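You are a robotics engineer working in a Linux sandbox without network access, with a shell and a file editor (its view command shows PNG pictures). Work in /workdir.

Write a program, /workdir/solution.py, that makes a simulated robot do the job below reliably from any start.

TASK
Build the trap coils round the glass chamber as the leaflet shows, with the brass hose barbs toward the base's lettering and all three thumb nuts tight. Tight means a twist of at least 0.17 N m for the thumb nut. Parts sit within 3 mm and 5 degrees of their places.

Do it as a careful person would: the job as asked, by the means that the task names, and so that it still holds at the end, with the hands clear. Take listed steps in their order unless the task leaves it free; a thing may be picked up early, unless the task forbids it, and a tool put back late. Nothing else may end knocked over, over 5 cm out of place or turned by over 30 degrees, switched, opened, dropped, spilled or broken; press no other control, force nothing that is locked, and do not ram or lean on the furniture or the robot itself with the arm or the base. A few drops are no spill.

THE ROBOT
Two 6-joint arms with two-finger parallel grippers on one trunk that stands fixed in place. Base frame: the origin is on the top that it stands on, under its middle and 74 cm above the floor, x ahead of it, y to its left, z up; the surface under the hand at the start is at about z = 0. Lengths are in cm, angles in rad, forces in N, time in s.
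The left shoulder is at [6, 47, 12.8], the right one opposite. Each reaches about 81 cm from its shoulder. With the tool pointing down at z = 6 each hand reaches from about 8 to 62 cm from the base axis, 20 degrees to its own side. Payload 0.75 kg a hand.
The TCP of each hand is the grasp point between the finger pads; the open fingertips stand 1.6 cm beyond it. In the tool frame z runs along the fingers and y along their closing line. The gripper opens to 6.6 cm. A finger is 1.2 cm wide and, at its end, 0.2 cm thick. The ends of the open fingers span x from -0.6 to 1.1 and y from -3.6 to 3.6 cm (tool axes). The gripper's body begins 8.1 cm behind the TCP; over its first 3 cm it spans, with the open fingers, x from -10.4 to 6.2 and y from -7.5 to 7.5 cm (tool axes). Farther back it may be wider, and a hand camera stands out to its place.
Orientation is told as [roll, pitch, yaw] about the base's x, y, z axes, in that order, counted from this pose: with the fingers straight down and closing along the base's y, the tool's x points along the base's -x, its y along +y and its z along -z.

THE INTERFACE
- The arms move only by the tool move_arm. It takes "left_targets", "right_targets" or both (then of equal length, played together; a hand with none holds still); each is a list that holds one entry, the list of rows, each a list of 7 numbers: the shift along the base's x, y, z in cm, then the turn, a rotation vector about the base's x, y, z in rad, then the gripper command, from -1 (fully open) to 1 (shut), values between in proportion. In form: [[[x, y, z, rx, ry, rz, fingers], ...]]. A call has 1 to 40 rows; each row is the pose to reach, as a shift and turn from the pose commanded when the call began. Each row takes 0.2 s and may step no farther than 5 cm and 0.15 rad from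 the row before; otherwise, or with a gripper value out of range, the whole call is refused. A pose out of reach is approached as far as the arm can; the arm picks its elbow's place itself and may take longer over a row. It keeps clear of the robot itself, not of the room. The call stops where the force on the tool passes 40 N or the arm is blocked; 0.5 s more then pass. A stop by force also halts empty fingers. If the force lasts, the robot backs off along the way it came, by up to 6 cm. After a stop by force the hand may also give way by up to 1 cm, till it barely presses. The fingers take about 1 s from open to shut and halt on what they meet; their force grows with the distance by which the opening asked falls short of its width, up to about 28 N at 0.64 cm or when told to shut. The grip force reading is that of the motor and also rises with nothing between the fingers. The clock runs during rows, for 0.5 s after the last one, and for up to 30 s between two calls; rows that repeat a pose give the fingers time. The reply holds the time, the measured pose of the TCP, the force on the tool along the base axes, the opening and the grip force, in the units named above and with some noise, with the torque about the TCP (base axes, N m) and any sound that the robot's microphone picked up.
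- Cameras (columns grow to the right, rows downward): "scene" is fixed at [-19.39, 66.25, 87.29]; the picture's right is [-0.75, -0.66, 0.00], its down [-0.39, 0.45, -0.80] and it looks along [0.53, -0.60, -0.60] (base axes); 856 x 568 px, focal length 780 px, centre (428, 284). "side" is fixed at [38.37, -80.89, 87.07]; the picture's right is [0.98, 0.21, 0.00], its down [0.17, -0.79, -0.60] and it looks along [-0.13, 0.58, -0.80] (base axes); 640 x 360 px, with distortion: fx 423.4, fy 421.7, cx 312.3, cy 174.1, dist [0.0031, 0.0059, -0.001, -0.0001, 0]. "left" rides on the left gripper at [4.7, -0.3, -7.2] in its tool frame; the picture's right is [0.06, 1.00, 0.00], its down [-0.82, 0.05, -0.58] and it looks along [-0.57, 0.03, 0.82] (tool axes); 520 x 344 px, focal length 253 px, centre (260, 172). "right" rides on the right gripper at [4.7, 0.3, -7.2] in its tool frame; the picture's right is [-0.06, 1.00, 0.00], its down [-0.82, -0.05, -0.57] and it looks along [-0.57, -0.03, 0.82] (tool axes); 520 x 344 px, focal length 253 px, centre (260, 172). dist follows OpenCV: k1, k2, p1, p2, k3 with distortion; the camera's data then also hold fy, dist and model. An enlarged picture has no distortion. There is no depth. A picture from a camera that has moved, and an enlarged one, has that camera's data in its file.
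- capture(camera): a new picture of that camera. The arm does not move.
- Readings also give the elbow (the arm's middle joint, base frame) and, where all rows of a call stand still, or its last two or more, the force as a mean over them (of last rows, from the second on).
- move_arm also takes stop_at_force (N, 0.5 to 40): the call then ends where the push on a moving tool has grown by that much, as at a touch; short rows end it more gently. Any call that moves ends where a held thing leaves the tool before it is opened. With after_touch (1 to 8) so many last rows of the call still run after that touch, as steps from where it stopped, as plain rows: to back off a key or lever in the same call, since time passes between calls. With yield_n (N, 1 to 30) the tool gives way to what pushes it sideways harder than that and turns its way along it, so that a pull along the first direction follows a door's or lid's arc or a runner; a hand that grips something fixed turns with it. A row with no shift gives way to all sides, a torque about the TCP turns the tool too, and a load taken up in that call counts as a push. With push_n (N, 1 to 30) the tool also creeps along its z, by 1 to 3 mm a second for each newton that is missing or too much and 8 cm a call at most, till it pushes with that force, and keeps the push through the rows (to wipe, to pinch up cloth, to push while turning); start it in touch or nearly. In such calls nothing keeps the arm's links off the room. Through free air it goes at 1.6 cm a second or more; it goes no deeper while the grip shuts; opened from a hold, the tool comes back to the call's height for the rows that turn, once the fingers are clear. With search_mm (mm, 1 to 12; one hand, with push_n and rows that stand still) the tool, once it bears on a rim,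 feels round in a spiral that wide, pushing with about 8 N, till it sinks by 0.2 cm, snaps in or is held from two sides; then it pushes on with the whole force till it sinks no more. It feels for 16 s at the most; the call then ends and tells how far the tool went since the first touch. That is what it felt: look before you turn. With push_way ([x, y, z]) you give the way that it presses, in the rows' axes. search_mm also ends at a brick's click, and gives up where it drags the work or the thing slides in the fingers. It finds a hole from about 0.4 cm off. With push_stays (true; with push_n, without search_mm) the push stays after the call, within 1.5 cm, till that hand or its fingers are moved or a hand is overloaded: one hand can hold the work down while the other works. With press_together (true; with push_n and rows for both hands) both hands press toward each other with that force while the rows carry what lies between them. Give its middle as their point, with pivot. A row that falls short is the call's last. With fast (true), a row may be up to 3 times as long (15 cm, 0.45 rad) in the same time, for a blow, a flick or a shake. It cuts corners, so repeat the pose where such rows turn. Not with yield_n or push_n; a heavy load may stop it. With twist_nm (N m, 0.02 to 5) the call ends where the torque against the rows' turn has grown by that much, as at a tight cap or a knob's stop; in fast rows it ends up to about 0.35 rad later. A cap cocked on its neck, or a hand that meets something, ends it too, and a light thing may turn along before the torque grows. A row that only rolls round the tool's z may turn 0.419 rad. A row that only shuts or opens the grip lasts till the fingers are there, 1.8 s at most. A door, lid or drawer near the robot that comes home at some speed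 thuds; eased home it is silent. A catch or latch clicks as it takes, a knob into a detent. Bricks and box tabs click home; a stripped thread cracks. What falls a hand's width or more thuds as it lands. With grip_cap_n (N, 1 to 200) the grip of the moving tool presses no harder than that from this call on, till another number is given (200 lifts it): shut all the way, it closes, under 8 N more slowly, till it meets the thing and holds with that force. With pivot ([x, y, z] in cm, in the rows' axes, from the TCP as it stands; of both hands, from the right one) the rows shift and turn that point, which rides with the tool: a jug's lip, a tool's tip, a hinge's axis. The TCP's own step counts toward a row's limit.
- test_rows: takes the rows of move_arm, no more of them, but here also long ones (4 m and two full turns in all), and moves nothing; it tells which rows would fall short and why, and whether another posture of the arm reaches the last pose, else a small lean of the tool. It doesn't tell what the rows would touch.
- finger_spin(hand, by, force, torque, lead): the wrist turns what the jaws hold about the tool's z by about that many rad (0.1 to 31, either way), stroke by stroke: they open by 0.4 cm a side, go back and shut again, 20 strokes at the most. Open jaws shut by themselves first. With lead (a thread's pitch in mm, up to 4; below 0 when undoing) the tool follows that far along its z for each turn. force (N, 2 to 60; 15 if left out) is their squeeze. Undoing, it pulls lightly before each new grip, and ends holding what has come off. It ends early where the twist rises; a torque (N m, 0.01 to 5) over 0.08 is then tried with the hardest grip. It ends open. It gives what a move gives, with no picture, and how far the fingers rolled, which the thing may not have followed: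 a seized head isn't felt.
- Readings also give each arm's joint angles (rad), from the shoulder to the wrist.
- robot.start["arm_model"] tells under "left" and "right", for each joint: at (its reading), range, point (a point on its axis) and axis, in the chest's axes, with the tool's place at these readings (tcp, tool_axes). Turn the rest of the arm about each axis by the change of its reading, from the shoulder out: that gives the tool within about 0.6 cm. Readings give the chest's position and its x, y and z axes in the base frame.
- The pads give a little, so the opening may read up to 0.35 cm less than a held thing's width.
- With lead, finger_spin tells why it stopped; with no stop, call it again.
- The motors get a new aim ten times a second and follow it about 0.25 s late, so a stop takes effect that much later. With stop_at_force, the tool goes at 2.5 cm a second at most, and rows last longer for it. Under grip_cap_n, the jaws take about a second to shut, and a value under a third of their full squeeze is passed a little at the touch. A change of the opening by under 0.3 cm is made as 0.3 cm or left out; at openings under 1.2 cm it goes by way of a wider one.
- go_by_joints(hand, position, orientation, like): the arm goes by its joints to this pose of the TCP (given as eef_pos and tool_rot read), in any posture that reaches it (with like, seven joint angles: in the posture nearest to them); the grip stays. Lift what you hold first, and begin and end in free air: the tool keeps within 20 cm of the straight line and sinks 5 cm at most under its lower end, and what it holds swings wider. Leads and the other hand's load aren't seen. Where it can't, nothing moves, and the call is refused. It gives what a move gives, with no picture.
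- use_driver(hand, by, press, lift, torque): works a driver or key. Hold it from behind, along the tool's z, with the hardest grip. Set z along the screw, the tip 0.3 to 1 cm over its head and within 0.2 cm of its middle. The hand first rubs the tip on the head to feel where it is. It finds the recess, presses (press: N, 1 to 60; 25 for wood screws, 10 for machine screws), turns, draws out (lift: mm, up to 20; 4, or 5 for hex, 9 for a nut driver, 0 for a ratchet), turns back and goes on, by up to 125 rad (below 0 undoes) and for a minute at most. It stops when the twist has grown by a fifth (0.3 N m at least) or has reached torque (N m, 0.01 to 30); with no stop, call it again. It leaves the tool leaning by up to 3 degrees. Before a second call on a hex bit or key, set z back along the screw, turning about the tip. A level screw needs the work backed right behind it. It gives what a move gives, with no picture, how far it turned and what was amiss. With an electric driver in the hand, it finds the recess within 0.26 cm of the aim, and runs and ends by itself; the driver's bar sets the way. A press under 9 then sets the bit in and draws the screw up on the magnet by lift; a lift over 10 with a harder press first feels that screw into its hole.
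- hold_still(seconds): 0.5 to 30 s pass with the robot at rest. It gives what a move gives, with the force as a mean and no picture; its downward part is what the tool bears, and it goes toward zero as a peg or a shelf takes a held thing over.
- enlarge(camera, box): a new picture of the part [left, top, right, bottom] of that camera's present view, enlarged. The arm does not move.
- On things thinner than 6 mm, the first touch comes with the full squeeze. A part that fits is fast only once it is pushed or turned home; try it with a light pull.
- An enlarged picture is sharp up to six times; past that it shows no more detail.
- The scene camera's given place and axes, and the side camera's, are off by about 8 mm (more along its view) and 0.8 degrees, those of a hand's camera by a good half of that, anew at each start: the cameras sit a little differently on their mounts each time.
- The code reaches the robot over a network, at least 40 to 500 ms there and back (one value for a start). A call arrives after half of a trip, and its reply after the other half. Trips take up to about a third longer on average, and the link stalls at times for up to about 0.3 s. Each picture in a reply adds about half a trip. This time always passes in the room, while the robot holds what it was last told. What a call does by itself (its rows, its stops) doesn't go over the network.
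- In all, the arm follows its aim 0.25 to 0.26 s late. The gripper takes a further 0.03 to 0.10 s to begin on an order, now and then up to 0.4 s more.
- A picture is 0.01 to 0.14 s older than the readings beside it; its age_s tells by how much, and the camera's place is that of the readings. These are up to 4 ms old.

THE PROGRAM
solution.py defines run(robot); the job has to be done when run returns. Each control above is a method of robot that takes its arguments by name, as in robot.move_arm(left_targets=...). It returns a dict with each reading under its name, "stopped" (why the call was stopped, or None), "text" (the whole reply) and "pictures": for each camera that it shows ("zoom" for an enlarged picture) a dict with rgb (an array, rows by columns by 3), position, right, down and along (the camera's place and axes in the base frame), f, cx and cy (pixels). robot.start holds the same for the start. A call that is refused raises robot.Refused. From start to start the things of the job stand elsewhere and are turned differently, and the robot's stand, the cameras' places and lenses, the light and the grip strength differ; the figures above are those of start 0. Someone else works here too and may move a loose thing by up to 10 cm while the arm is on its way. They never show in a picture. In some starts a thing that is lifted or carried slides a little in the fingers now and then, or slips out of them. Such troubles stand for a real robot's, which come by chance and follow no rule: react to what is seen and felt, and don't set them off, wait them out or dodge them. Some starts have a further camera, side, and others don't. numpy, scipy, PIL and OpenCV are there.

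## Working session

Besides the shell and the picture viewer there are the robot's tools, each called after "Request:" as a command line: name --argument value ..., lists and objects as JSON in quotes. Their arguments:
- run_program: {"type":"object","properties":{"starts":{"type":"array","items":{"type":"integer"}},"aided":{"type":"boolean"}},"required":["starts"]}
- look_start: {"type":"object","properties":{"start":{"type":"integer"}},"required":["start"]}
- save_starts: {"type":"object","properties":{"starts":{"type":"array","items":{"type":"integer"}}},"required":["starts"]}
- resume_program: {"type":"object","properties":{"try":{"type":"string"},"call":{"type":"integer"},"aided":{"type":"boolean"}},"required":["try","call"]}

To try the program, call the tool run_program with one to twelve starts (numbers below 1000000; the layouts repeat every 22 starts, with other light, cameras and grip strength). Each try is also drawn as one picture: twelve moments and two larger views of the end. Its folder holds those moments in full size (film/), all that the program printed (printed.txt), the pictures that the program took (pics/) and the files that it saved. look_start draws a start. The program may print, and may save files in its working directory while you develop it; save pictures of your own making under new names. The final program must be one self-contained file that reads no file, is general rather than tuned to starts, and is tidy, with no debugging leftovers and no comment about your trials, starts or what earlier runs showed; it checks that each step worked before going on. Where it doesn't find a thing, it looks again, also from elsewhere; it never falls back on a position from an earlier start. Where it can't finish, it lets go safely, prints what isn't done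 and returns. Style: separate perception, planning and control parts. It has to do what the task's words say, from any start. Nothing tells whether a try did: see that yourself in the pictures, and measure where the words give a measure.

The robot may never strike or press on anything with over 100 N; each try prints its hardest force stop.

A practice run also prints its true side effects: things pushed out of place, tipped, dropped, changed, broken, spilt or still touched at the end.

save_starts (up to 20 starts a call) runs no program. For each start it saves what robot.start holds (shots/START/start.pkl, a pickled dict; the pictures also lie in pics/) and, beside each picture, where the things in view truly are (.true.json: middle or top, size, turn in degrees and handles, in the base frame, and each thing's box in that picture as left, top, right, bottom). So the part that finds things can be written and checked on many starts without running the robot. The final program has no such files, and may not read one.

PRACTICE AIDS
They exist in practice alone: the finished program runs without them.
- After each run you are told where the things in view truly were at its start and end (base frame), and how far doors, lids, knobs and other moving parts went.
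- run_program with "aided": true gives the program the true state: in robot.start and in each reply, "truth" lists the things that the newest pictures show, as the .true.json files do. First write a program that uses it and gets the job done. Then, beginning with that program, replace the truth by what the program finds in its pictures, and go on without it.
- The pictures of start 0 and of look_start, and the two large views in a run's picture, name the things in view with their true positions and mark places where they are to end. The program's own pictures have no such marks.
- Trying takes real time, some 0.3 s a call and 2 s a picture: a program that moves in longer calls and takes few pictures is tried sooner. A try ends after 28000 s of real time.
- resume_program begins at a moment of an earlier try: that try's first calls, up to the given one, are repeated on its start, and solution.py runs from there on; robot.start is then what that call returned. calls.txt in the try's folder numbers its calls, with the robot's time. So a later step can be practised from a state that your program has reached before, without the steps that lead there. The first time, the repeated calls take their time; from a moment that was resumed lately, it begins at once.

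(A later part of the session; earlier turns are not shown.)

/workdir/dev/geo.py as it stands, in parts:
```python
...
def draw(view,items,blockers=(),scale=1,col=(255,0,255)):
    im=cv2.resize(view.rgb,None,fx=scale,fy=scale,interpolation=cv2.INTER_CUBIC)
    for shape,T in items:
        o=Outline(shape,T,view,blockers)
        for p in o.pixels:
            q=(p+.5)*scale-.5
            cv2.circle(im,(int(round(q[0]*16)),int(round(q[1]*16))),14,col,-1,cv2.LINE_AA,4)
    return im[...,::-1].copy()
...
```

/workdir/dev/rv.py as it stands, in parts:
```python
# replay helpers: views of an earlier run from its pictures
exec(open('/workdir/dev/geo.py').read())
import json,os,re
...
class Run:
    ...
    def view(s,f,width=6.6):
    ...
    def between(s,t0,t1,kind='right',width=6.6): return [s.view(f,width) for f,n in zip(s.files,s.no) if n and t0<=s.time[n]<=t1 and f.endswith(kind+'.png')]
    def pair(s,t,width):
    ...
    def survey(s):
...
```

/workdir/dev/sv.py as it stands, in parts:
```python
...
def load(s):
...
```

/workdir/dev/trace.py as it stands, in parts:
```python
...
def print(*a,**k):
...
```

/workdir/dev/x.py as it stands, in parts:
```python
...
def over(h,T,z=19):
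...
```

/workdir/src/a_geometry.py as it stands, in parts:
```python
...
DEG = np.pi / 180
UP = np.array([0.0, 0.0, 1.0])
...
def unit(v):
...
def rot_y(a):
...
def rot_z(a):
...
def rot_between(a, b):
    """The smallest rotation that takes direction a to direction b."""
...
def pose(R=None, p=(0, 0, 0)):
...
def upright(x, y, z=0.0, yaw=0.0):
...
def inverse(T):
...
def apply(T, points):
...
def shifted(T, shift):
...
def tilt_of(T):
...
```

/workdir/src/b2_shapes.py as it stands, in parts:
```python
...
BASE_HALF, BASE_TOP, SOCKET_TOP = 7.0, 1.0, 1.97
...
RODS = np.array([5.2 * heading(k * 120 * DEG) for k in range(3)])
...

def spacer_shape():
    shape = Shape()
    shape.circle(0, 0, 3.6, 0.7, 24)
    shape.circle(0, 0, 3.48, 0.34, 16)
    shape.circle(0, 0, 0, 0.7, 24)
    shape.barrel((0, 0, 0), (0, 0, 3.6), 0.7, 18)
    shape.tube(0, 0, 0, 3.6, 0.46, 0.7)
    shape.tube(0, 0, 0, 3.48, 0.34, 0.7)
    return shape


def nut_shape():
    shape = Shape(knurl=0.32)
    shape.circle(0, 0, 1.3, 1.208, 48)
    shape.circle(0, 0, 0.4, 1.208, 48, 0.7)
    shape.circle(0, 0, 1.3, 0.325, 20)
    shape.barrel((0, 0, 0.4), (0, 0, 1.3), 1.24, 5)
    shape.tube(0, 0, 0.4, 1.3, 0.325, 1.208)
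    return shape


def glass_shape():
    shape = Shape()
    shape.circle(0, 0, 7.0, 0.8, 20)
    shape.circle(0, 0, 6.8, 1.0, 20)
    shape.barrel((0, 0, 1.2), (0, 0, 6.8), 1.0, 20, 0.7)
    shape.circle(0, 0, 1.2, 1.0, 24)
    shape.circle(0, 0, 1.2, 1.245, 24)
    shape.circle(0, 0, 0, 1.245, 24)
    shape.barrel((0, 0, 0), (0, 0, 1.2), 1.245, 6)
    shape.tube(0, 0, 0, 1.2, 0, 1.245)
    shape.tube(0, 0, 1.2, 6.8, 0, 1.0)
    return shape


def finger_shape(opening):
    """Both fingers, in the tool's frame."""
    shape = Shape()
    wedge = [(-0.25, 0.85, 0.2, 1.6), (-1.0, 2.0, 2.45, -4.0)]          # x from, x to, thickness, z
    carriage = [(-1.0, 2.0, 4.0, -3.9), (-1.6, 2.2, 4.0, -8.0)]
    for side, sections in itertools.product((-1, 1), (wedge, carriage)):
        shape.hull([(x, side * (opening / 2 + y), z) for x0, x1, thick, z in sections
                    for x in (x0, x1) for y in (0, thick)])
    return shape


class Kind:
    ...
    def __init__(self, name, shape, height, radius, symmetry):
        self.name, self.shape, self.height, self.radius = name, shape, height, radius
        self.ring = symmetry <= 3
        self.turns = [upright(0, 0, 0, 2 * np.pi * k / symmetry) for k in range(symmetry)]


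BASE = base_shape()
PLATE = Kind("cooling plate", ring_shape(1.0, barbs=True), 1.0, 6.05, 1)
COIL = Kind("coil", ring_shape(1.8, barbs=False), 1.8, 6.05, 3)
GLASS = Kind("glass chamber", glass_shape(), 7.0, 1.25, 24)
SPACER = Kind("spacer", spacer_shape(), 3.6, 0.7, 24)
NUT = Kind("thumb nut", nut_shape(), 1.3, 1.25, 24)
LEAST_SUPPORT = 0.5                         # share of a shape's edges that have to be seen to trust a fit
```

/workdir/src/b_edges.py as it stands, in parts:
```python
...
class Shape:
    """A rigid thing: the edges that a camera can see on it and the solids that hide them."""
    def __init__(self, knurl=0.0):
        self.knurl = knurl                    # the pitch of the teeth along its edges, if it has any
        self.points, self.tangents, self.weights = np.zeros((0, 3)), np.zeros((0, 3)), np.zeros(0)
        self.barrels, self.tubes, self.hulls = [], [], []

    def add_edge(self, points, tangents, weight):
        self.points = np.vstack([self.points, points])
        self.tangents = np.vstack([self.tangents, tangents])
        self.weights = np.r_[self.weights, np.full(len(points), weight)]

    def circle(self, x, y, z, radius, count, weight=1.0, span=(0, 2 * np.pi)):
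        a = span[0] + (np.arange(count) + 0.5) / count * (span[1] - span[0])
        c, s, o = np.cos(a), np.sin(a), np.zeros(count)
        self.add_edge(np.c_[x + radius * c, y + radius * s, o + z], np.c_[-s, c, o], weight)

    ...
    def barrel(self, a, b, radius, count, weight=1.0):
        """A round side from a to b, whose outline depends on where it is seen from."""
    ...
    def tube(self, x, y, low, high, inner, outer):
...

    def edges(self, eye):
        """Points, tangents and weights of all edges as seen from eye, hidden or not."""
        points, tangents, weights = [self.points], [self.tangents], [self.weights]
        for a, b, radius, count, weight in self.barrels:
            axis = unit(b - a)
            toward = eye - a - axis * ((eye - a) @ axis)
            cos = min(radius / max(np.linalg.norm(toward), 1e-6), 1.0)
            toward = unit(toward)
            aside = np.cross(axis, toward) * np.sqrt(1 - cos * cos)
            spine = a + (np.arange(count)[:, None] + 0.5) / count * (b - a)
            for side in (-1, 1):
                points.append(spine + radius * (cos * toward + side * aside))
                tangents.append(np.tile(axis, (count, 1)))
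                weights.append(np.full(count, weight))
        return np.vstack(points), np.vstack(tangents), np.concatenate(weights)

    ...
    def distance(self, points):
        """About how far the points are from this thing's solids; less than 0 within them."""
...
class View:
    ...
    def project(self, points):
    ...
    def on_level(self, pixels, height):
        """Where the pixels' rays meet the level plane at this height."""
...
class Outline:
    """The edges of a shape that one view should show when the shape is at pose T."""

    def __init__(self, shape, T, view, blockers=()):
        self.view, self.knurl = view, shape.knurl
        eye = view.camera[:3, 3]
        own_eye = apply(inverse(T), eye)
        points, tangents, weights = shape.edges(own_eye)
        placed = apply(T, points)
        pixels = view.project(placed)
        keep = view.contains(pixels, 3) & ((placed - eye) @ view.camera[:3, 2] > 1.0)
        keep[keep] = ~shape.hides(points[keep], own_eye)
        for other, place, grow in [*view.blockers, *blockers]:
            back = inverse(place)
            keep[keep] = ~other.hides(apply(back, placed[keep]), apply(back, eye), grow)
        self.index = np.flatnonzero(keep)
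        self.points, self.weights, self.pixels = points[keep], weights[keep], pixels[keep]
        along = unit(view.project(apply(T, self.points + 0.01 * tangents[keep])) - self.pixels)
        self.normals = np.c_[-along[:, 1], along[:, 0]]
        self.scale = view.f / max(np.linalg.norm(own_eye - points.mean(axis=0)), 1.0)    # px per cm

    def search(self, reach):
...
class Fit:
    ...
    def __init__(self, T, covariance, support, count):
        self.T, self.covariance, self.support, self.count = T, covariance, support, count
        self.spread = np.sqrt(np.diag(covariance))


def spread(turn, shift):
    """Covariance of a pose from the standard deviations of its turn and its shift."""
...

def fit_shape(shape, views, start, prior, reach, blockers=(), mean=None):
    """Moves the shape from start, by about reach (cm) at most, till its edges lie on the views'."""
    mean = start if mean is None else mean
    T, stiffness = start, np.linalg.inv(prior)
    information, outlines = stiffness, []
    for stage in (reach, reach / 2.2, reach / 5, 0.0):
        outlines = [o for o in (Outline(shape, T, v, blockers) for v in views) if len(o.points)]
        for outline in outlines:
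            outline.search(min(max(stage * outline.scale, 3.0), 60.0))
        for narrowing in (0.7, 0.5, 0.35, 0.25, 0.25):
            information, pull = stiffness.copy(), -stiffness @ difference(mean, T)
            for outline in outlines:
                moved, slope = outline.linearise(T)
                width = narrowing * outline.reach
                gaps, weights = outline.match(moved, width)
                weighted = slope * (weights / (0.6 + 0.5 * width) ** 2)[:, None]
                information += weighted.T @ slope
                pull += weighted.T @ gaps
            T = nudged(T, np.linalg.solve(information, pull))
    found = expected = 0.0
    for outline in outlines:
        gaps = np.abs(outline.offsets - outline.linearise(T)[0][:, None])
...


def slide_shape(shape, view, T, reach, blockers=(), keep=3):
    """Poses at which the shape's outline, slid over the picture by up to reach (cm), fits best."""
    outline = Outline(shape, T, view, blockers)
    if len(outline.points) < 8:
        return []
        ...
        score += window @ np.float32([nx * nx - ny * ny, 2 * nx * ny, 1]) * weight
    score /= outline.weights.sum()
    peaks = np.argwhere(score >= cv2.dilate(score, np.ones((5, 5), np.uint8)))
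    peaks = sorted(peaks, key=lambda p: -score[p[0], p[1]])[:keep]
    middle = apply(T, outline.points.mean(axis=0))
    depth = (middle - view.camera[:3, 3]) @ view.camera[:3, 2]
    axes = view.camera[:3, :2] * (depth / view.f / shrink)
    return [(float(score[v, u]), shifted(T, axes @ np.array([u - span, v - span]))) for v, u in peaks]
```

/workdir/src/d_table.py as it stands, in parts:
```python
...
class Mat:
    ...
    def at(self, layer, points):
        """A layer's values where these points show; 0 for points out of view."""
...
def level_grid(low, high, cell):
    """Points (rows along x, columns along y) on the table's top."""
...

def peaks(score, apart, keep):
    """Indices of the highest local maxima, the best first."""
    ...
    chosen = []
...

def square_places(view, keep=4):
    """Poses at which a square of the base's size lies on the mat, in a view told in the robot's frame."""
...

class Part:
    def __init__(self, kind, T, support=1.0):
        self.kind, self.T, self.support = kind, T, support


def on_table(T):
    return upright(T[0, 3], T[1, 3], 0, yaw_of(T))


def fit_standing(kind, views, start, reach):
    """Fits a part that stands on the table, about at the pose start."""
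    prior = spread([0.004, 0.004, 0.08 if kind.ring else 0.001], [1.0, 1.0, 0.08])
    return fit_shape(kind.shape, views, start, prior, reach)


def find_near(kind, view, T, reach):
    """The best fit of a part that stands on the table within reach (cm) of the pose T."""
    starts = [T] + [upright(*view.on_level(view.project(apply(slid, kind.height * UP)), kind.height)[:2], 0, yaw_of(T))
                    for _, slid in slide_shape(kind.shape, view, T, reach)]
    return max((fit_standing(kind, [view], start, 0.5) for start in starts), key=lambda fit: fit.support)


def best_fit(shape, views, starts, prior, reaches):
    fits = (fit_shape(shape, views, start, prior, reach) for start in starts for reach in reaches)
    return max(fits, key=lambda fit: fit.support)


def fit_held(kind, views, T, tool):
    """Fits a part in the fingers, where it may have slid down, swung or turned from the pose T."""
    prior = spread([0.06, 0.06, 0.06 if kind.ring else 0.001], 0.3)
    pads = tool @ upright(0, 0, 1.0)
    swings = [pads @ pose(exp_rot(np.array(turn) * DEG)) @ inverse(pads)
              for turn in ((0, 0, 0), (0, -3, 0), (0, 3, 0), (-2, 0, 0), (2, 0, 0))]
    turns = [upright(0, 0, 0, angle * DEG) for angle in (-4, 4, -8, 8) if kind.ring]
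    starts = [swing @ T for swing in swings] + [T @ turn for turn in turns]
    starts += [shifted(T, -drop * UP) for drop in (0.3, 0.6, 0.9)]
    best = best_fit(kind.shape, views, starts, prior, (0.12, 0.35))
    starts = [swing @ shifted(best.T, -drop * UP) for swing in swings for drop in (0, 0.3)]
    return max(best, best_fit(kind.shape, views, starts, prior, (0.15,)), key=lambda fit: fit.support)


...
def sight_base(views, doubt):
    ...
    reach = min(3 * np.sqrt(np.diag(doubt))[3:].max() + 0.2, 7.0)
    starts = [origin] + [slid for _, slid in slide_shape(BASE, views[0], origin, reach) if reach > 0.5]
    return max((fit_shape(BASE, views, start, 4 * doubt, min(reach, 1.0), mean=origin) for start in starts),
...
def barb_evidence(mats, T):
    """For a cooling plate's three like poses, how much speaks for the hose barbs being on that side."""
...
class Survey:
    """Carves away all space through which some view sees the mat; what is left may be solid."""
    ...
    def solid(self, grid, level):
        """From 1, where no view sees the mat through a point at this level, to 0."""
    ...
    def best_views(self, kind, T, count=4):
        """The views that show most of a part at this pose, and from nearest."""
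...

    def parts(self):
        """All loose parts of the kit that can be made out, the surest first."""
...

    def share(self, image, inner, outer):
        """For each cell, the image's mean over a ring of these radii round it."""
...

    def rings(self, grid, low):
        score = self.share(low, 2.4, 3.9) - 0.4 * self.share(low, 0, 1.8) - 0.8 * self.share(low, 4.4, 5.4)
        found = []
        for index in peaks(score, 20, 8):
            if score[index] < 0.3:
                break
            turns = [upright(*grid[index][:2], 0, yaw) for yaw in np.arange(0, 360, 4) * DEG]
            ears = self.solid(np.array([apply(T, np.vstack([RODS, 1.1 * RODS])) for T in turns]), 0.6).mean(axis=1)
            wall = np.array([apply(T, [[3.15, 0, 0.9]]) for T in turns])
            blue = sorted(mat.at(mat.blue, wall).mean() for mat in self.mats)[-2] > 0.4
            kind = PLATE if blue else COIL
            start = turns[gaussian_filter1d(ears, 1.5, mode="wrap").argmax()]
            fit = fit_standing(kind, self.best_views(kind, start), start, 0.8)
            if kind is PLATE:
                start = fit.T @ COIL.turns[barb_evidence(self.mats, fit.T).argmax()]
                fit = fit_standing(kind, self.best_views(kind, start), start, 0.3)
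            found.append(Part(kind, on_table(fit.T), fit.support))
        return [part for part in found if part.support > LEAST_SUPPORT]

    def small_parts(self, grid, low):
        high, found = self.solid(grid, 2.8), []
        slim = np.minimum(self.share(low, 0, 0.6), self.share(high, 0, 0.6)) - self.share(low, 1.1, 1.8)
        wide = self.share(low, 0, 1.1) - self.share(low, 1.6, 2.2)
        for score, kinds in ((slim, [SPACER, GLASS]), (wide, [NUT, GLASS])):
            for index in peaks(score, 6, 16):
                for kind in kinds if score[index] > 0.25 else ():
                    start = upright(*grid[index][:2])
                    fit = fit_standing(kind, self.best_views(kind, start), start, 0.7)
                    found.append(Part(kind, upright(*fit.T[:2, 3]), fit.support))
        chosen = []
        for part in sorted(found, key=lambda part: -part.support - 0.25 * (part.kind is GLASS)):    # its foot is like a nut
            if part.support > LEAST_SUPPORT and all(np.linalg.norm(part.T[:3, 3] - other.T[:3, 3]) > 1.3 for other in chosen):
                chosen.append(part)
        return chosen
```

View /tmp/m.jpg

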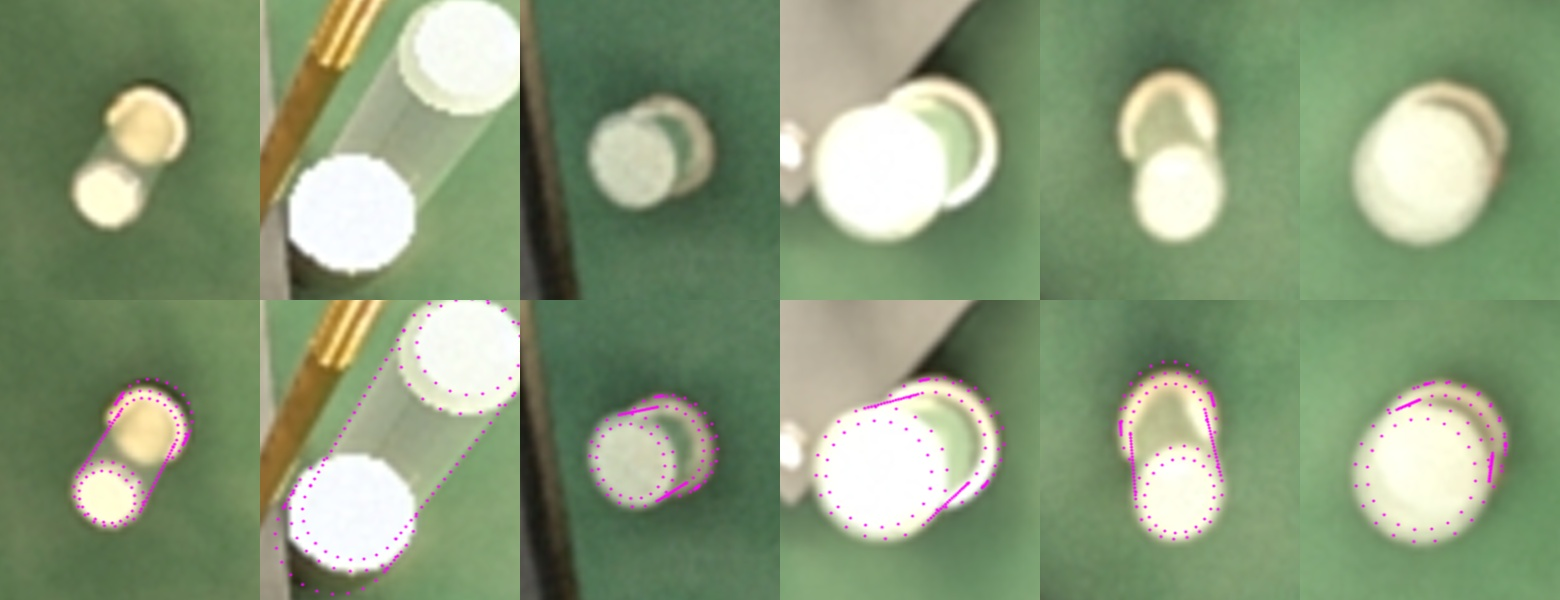

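```bash
cd /workdir && cp -r src snap/src_022 && python3 - <<'PY'
def sub(f,a,b,n=1):
    s=open(f).read(); assert s.count(a)==n,(f,a,s.count(a)); open(f,'w').write(s.replace(a,b))
E='src/b_edges.py'
sub(E,'''        self.points, self.tangents, self.weights = np.zeros((0, 3)), np.zeros((0, 3)), np.zeros(0)
''','''        self.points, self.tangents, self.weights = np.zeros((0, 3)), np.zeros((0, 3)), np.zeros(0)
        self.fine = np.zeros(0, bool)         # the edges that only a close view shows
''')
sub(E,'def add_edge(self, points, tangents, weight):','def add_edge(self, points, tangents, weight, fine=False):')
sub(E,'''np.full(len(points), weight)]
''','''np.full(len(points), weight)]
        self.fine = np.r_[self.fine, np.full(len(points), fine)]
''')
sub(E,'span=(0, 2 * np.pi)):','span=(0, 2 * np.pi), fine=False):')
sub(E,'np.c_[-s, c, o], weight)','np.c_[-s, c, o], weight, fine)')
sub(E,'''    def edges(self, eye):
        """Points, tangents and weights of all edges as seen from eye, hidden or not."""
        points, tangents, weights = [self.points], [self.tangents], [self.weights]
''','''    def edges(self, eye, close):
        """Points, tangents and weights of the edges as seen from eye, hidden or not."""
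        shown = ~self.fine | close
        points, tangents, weights = [self.points[shown]], [self.tangents[shown]], [self.weights[shown]]
''')
sub(E,'''    def __init__(self, shape, T, view, blockers=()):''','''    def __init__(self, shape, T, view):''')
sub(E,'''        points, tangents, weights = shape.edges(own_eye)
''','''        self.scale = view.f / max(np.linalg.norm(own_eye - shape.points.mean(axis=0)), 1.0)    # px per cm
        points, tangents, weights = shape.edges(own_eye, self.scale > 24)
''')
sub(E,'''        self.scale = view.f / max(np.linalg.norm(own_eye - points.mean(axis=0)), 1.0)    # px per cm
''','')
sub(E,'in [*view.blockers, *blockers]:','in view.blockers:')
sub(E,'        self.index = np.flatnonzero(keep)\n','')
sub(E,'prior, reach, blockers=(), mean=None)','prior, reach, mean=None)')
sub(E,'Outline(shape, T, v, blockers)','Outline(shape, T, v)')
sub(E,'def slide_shape(shape, view, T, reach, blockers=(), keep=3):','def slide_shape(shape, view, T, reach):')
sub(E,'Outline(shape, T, view, blockers)','Outline(shape, T, view)')
sub(E,'''    peaks = np.argwhere(score >= cv2.dilate(score, np.ones((5, 5), np.uint8)))
    peaks = sorted(peaks, key=lambda p: -score[p[0], p[1]])[:keep]
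''','')
sub(E,'''    score /= outline.weights.sum()
''','')
sub(E,'''[(float(score[v, u]), shifted(T, axes @ np.array([u - span, v - span]))) for v, u in peaks]''','''[shifted(T, axes @ np.array([u - span, v - span])) for v, u in peaks(score, 2, 3)]''')
sub(E,'''        self.spread = np.sqrt(np.diag(covariance))
''','')
D='src/d_table.py'
s=open(D).read(); a=s.index('def peaks('); b=s.index('def square_places'); pk=s[a:b]; open(D,'w').write(s[:a]+s[b:])
sub(E,'def slide_shape(',pk+'def slide_shape(')
sub(D,'[slid for _, slid in slide_shape(BASE, views[0], origin, reach) if reach > 0.5]','(slide_shape(BASE, views[0], origin, reach) if reach > 0.5 else [])')
sub('dev/geo.py','o=Outline(shape,T,view,blockers)','o=Outline(shape,T,view)')

S='src/b2_shapes.py'
s=open(S).read(); a=s.index('def spacer_shape'); b=s.index('def finger_shape')
s=s[:a]+'''def spacer_shape():
    shape = Shape()
    for end, bore in ((0, 0.12), (3.6, 3.48)):
        shape.circle(0, 0, end, 0.7, 24)
        shape.circle(0, 0, bore, 0.34, 16)
    shape.barrel((0, 0, 0), (0, 0, 3.6), 0.7, 18)
    shape.tube(0, 0, 0, 3.6, 0.46, 0.7)
    shape.tube(0, 0, 0.12, 3.48, 0.34, 0.7)
    return shape


def nut_shape():
    """A knurled disc on a narrow boss."""
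    shape = Shape(knurl=0.32)
    shape.circle(0, 0, 1.3, 1.208, 48)
    shape.circle(0, 0, 0.4, 1.208, 48, 0.7)
    shape.circle(0, 0, 1.3, 0.325, 20)
    shape.circle(0, 0, 0, 0.69, 24, fine=True)
    shape.circle(0, 0, 0, 0.42, 20, fine=True)
    shape.barrel((0, 0, 0.4), (0, 0, 1.3), 1.24, 5)
    shape.tube(0, 0, 0.4, 1.3, 0.325, 1.208)
    shape.tube(0, 0, 0, 0.5, 0.42, 0.69)
    return shape


def glass_shape():
    shape = Shape()
    shape.circle(0, 0, 7.0, 0.8, 20, fine=True)
    shape.circle(0, 0, 6.8, 1.0, 20)
    shape.barrel((0, 0, 1.2), (0, 0, 6.8), 1.0, 20, 0.7)
    shape.circle(0, 0, 1.2, 1.0, 24, fine=True)
    shape.circle(0, 0, 1.2, 1.245, 24)
    shape.circle(0, 0, 0, 1.245, 24, 0.7)
    shape.barrel((0, 0, 0), (0, 0, 1.2), 1.245, 6)
    shape.tube(0, 0, 0, 1.2, 0, 1.245)
    shape.tube(0, 0, 1.2, 6.8, 0, 1.0)
    return shape


'''+s[b:]
open(S,'w').write(s)
sub(S,'''for k in range(symmetry)]
''','''for k in range(symmetry)]
        self.middle = height / 2 * UP

    def heights(self, T):
        """The lowest and the highest level that the part reaches at this pose."""
        levels = apply(T, self.shape.points)[:, 2]
        return levels.min(), levels.max()

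    def resting(self, quarters):
        """The part on the table over the origin: upright (0), on its side (1) or upside down (2)."""
        T = pose(rot_y(quarters * 90 * DEG)) @ pose(p=-self.middle)
        return shifted(T, -self.heights(T)[0] * UP)
''')

s=open(D).read(); a=s.index('class Part:'); b=s.index('def best_fit')
s=s[:a]+'''class Part:
    def __init__(self, kind, T, support=1.0):
        self.kind, self.T, self.support = kind, T, support

    @property
    def quarters(self):
        return quarters_of(self.T)

    @property
    def middle(self):
        return apply(self.T, self.kind.middle)

    @property
    def radius(self):
        """How far it reaches over the table from its middle."""
        return max(self.kind.radius, self.kind.height / 2 if self.quarters == 1 else 0)


def quarters_of(T):
    """By how many quarter turns a part at this pose is tipped over."""
    return round(tilt_of(T) / (90 * DEG))


def on_table(kind, T):
    """The pose T, brought down onto the table, and set flat there unless the part leans on something."""
    flat, R = quarters_of(T) * 90 * DEG, T[:3, :3]
    if abs(tilt_of(T) - flat) < 6 * DEG:
        R = rot_between(R[:, 2], np.cos(flat) * UP + np.sin(flat) * unit(R[:, 2] * [1, 1, 0])) @ R
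    T = pose(R, apply(T, kind.middle) - R @ kind.middle)
    return shifted(T, -kind.heights(T)[0] * UP)


def turned_like(T, other):
    """The pose T of a round part, turned about its own axis to match the other pose."""
    return pose(rot_between(other[:3, 2], T[:3, 2]) @ other[:3, :3], T[:3, 3])


def fit_resting(kind, views, start, reach, leaning=False):
    """Fits a part that rests on the table, about at the pose start."""
    tilt, height = (0.15, 0.25) if leaning or tilt_of(start) > DEG else (0.004, 0.08)
    prior = spread([tilt, tilt, 0.08 if kind.ring else 0.001], 0.0)
    prior[3:, 3:] = start[:3, :3].T @ np.diag([1.0, 1.0, height ** 2]) @ start[:3, :3]
    return fit_shape(kind.shape, views, start, prior, reach)


def merit(kind, fit):
    """A fit's support, less what speaks against it if the part hovers over the table or sinks into it."""
    return fit.support - 0.5 * max(abs(kind.heights(fit.T)[0]) - 0.1, 0)


def find_near(kind, view, T, reach):
    """The best fit of a part that rests on the table within reach (cm) of the pose T."""
    level = apply(T, kind.middle)[2]
    places = [view.on_level(view.project(apply(slid, kind.middle)), level) for slid in slide_shape(kind.shape, view, T, reach)]
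    starts = [T] + [shifted(T, place - apply(T, kind.middle)) for place in places]
    return max((fit_resting(kind, [view], start, 0.5) for start in starts), key=lambda fit: fit.support)


'''+s[b:]
a=s.index('    def parts(self):')
s=s[:a]+'''    def parts(self, maybe_fallen=()):
        """All loose parts that can be made out, the surest first. Those of some kinds may have fallen over."""
        grid = level_grid((-self.REACH,) * 2, (self.REACH,) * 2, self.CELL)
        low = self.solid(grid, 0.5)
        low[np.abs(grid).max(axis=2) < BASE_HALF + 0.1] = 0
        rings = self.rings(grid, low)
        self.erase(rings, grid, low)
        small = self.standing_parts(grid, low)
        self.erase([part for part in small if part.support > 0.7 and part.kind is not NUT], grid, low)
        for kind in maybe_fallen:
            small += self.fallen_parts(kind, grid, low)
        return sorted(rings + without_doubles(small), key=lambda part: -part.support)

    @staticmethod
    def erase(parts, grid, low):
        for part in parts:
            near = np.linalg.norm(grid - part.middle, axis=2) < part.radius + 3
            low[near] *= part.kind.shape.distance(apply(inverse(part.T), grid[near] + 0.5 * UP)) > 0.15

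'''+s[s.index('    def share(self'):s.index('    def rings(self')]+'''    def rings(self, grid, low):
        score = self.share(low, 2.4, 3.9) - 0.4 * self.share(low, 0, 1.8) - 0.8 * self.share(low, 4.4, 5.4)
        found = []
        for index in peaks(score, 20, 8):
            if score[index] < 0.3:
                break
            turns = [upright(*grid[index][:2], 0, yaw) for yaw in np.arange(0, 360, 4) * DEG]
            ears = self.solid(np.array([apply(T, np.vstack([RODS, 1.1 * RODS])) for T in turns]), 0.6).mean(axis=1)
            wall = np.array([apply(T, [[3.15, 0, 0.9]]) for T in turns])
            kind = PLATE if sorted(mat.at(mat.blue, wall).mean() for mat in self.mats)[-2] > 0.4 else COIL
            start = turns[gaussian_filter1d(ears, 1.5, mode="wrap").argmax()]
            fit = self.fit_ring(kind, start)
            if kind is PLATE:
                fit = self.fit_ring(kind, on_table(kind, fit.T) @ COIL.turns[barb_evidence(self.mats, fit.T).argmax()])
            found.append(Part(kind, on_table(kind, fit.T), fit.support))
        return [part for part in found if part.support > LEAST_SUPPORT]

    def fit_ring(self, kind, start):
        views = self.best_views(kind, start)
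        flat = fit_resting(kind, views, start, 0.8)
        if flat.support > 0.7:
            return flat
        leaning = fit_resting(kind, views, flat.T, 1.2, leaning=True)
        return leaning if merit(kind, leaning) > flat.support + 0.1 else flat

    def standing_parts(self, grid, low):
        high, found = self.solid(grid, 2.8), []
        slim = np.minimum(self.share(low, 0, 0.6), self.share(high, 0, 0.6)) - self.share(low, 1.1, 1.8)
        wide = self.share(low, 0, 1.1) - self.share(low, 1.6, 2.2)
        for score, kinds in ((slim, [SPACER, GLASS]), (wide, [NUT, GLASS])):
            for index in peaks(score, 6, 16):
                for kind in kinds if score[index] > 0.25 else ():
                    start = upright(*grid[index][:2])
                    fit = fit_resting(kind, self.best_views(kind, start), start, 0.7)
                    found.append(Part(kind, upright(*fit.T[:2, 3]), merit(kind, fit)))
        return without_doubles(found)

    def fallen_parts(self, kind, grid, low):
        """Parts that lie on their side, upside down or leaning. Of the glass only its foot shows as solid."""
        score, found = self.share(low, 0, 0.8) - self.share(low, 2.0, 2.8), []
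        lying = pose(p=(2.9 if kind is GLASS else 0, 0, 0)) @ kind.resting(1)
        rests = [upright(0, 0, 0, yaw) @ lying for yaw in np.arange(0, 180 if kind is SPACER else 360, 30) * DEG]
        rests += [kind.resting(0), kind.resting(2)] if kind is NUT else []
        for index in peaks(score, 8, 12):
            if score[index] > 0.25:
                starts = [shifted(rest, grid[index]) for rest in rests]
                views = self.best_views(kind, starts[0])
                fit = max((fit_resting(kind, views, start, 0.8, leaning=True) for start in starts), key=lambda fit: merit(kind, fit))
                found.append(Part(kind, level_across(kind, on_table(kind, fit.T)), merit(kind, fit) - 0.05))
        return found


def level_across(kind, T):
    """The pose T of a round part, turned about its own axis so that its y is level."""
    R = rot_z(np.arctan2(T[1, 2], T[0, 2])) @ rot_y(tilt_of(T))
    return pose(R, T[:3, 3])


def without_doubles(parts):
    """Of parts that claim the same place the surest; the glass goes first, as its foot is like a nut."""
    chosen = []
    for part in sorted(parts, key=lambda part: -part.support - 0.2 * (part.kind is GLASS)):
        spine = apply(part.T, np.outer(np.linspace(0, part.kind.height, 8), UP))
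        if part.support > LEAST_SUPPORT and all(other.kind.shape.distance(apply(inverse(other.T), spine)).min() > 0.5 for other in chosen):
            chosen.append(part)
    return chosen
'''
s=s.replace('def level_across(kind, T)','def level_across(T)').replace('level_across(kind, on_table','level_across(on_table')
open(D,'w').write(s)
PY
cat > dev/fall.py <<'PY'
exec(open('/workdir/dev/rv.py').read())
from multiprocessing import Pool
NAMES={'cooling plate':PLATE,'magnet coil':COIL,'glass trap chamber':GLASS,'spacer':SPACER,'thumb nut':NUT}
def one(name):
    r=Run(name); tr=None
    if os.path.exists(r.dir+'/drop.pkl'): tr,t0,t1=pickle.load(open(r.dir+'/drop.pkl','rb')); vs=r.between(t0+1,t1+1)
    elif ':' in sys.argv[1]: a=sys.argv[1].split(':'); vs=r.between(float(a[1]),float(a[2]))
    else: vs=r.survey()[:14]
    t=time.process_time(); ps=Survey(vs).parts((SPACER,NUT,GLASS)); o=f'{name[4:]} {len(vs)} {time.process_time()-t:.0f}s '
    for p in ps:
        if tilt_of(p.T)>DEG or not p.kind.ring: o+=f'{p.kind.name[:3]}{p.support:.2f}'+(f'/{tilt_of(p.T)/DEG:.0f}{apply(inverse(r.cal.stand),p.middle).round(1)}' if tilt_of(p.T)>DEG else '')+' '
    if tr: o+='\n    true '+str([(t['name'][:3],t['centre'],t['tilt']) for t in tr if t['tilt']])
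    return o+f' rings {sum(p.kind.ring for p in ps)}'
for x in Pool(2).map(one,[d.split('/')[-1] for p in sys.argv[1:] for d in sorted(glob.glob(f'/workdir/runs/{p.split(":")[0]}*'))]): print(x)
PY
python3 dev/fall.py 023; python3 dev/fall.py 022_start32:1147:1217; python3 dev/fall.py 022_start32:1253:1331
```

```text
start0 14 14s thu0.89 spa0.84 thu0.82 spa0.81 thu0.81 thu0.68/90[48.9 25.5  1.3] spa0.66/90[ 51.5 -17.6   1. ] 
    true [('gla', [29.3, -27.0, 1.8], 81), ('spa', [50.8, -18.3, 0.7], 90), ('thu', [44.4, -55.6, 0.7], 180)] rings 4
start11 14 15s thu0.88 thu0.83 spa0.83 spa0.73/90[31.2 -2.4  0.5] gla0.72 thu0.69/171[ 49.2 -25.    0.5] spa0.60/90[35.9 -8.3  0.5] thu0.57/90[40.  26.1  1.1] 
    true [('spa', [34.7, -7.8, 0.7], 90), ('spa', [29.9, -2.0, 0.7], 90), ('thu', [48.1, -24.5, 0.7], 180)] rings 4
start3 14 15s thu0.91 thu0.82 gla0.77 thu0.72/21[ 50.6 -28.3   0.8] spa0.68/90[25.   5.   0.5] spa0.64 spa0.57/83[46.9  4.9  0.8] 
    true [('spa', [26.4, 4.6, 0.7], 90), ('spa', [48.3, 4.5, 0.7], 90), ('thu', [51.7, -28.9, 0.9], 28)] rings 4
start7 14 14s thu0.89 thu0.87 thu0.86 spa0.86 gla0.71 spa0.68/90[ 45.9 -12.5   0.7] spa0.66/90[ 9.9 -9.8  0.5] thu0.61/90[48.1 25.1  1.3] thu0.59/90[ 53.2 -37.    1.3] 
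    true [('spa', [10.5, -9.8, 0.7], 90), ('spa', [46.6, -12.5, 0.7], 90)] rings 4
start32 19 14s thu0.91 thu0.86 thu0.61/90[49.7 23.5  1.6]  rings 0
start32 24 16s thu0.83 thu0.83 thu0.61/90[49.7 24.9  1.6] thu0.50/90[29.1 22.8  1.5]  rings 0
```

```bash
cd /workdir && python3 - <<'PY'
def sub(f,a,b,n=1):
    s=open(f).read(); assert s.count(a)==n,(f,a,s.count(a)); open(f,'w').write(s.replace(a,b))
D='src/d_table.py'
sub(D,'''            if score[index] > 0.25:
                starts''','''            brass = sorted(float(mat.at(mat.brass, grid[index][None] + UP)[0]) for mat in self.mats)[-3] > 0.5
            if score[index] > 0.25 and (brass or kind is not NUT):
                starts''')
sub(D,'''def best_fit(''','''def other_way_up(views, fit):
    """A better fit of a nut that lies flat, with its boss at the other side; or None. It takes a close view."""
    flip = pose(rot_y(np.pi), 1.7 * UP)                             # about the middle of the disc
    other = fit_resting(NUT, views, on_table(NUT, fit.T @ flip), 0.3, leaning=True)
    boss_up = 0.1 if quarters_of(other.T) == 2 else -0.1            # the boss's edges are the fainter ones
    return other if merit(NUT, other) + boss_up > merit(NUT, fit) else None


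def best_fit(''')
PY
cat > /tmp/g.py <<'PY'
exec(open('/workdir/dev/rv.py').read())
from multiprocessing import Pool
def one(name):
    r=Run(name); cur=None; o=[]
    for l in r.log:
        m=re.search(r'TAKE (\w+) (.*?) \[(.*?)\]',l)
        if m: cur=m[2] if m[1]=='right' else None
        m=re.search(r'^\[(\d+)\]\s+locate (\S+) \d+ \[(.*?)\]',l)
        if m and cur=='thumb nut' and float(m[2])>.5:
            vs=r.pair(int(m[1]),3.8); xy=[float(x) for x in m[3].split()][:2]
            if not vs[0].file.endswith('right.png'): continue
            a=fit_resting(NUT,vs,upright(*xy),.25); b=fit_resting(NUT,vs,on_table(NUT,a.T@pose(rot_y(np.pi),1.7*UP)),.3,leaning=True)
            o.append((a.support,a.T[2,3],b.support,NUT.heights(b.T)[0],merit(NUT,b)-merit(NUT,a),int(name.split('t')[-1]),int(m[1])))
    return o
R=np.array(sum(Pool(2).map(one,[d.split('/')[-1] for d in sorted(glob.glob('/workdir/runs/022_*'))]),[]))
R=R[np.argsort(-R[:,4])]; print(R[:8]); print(len(R),np.percentile(R,[0,10,50,90],axis=0))
PY
python3 /tmp/g.py
```

```text
[[   0.76   -0.3     0.87    0.01    0.21   32.   1580.  ]
 [   0.78   -0.15    0.78    0.06    0.03   32.   1575.  ]
 [   0.69    0.      0.61    0.21   -0.14   32.   1356.  ]
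 [   0.83   -0.05    0.65    0.07   -0.17   16.   1050.  ]
 [   0.69    0.      0.51   -0.06   -0.18   19.    818.  ]
 [   0.83   -0.      0.63   -0.03   -0.2    14.    667.  ]
 [   0.72    0.07    0.67    0.44   -0.22   32.   1351.  ]
 [   0.82   -0.01    0.6     0.11   -0.22   16.   1265.  ]]
75 [[   0.69   -0.3     0.44   -0.07   -0.5    14.    606.  ]
 [   0.81   -0.04    0.54   -0.     -0.46   15.    712.  ]
 [   0.86    0.      0.6     0.35   -0.38   22.   1027.  ]
 [   0.93    0.05    0.69    0.41   -0.22   32.   1332.8 ]]
```

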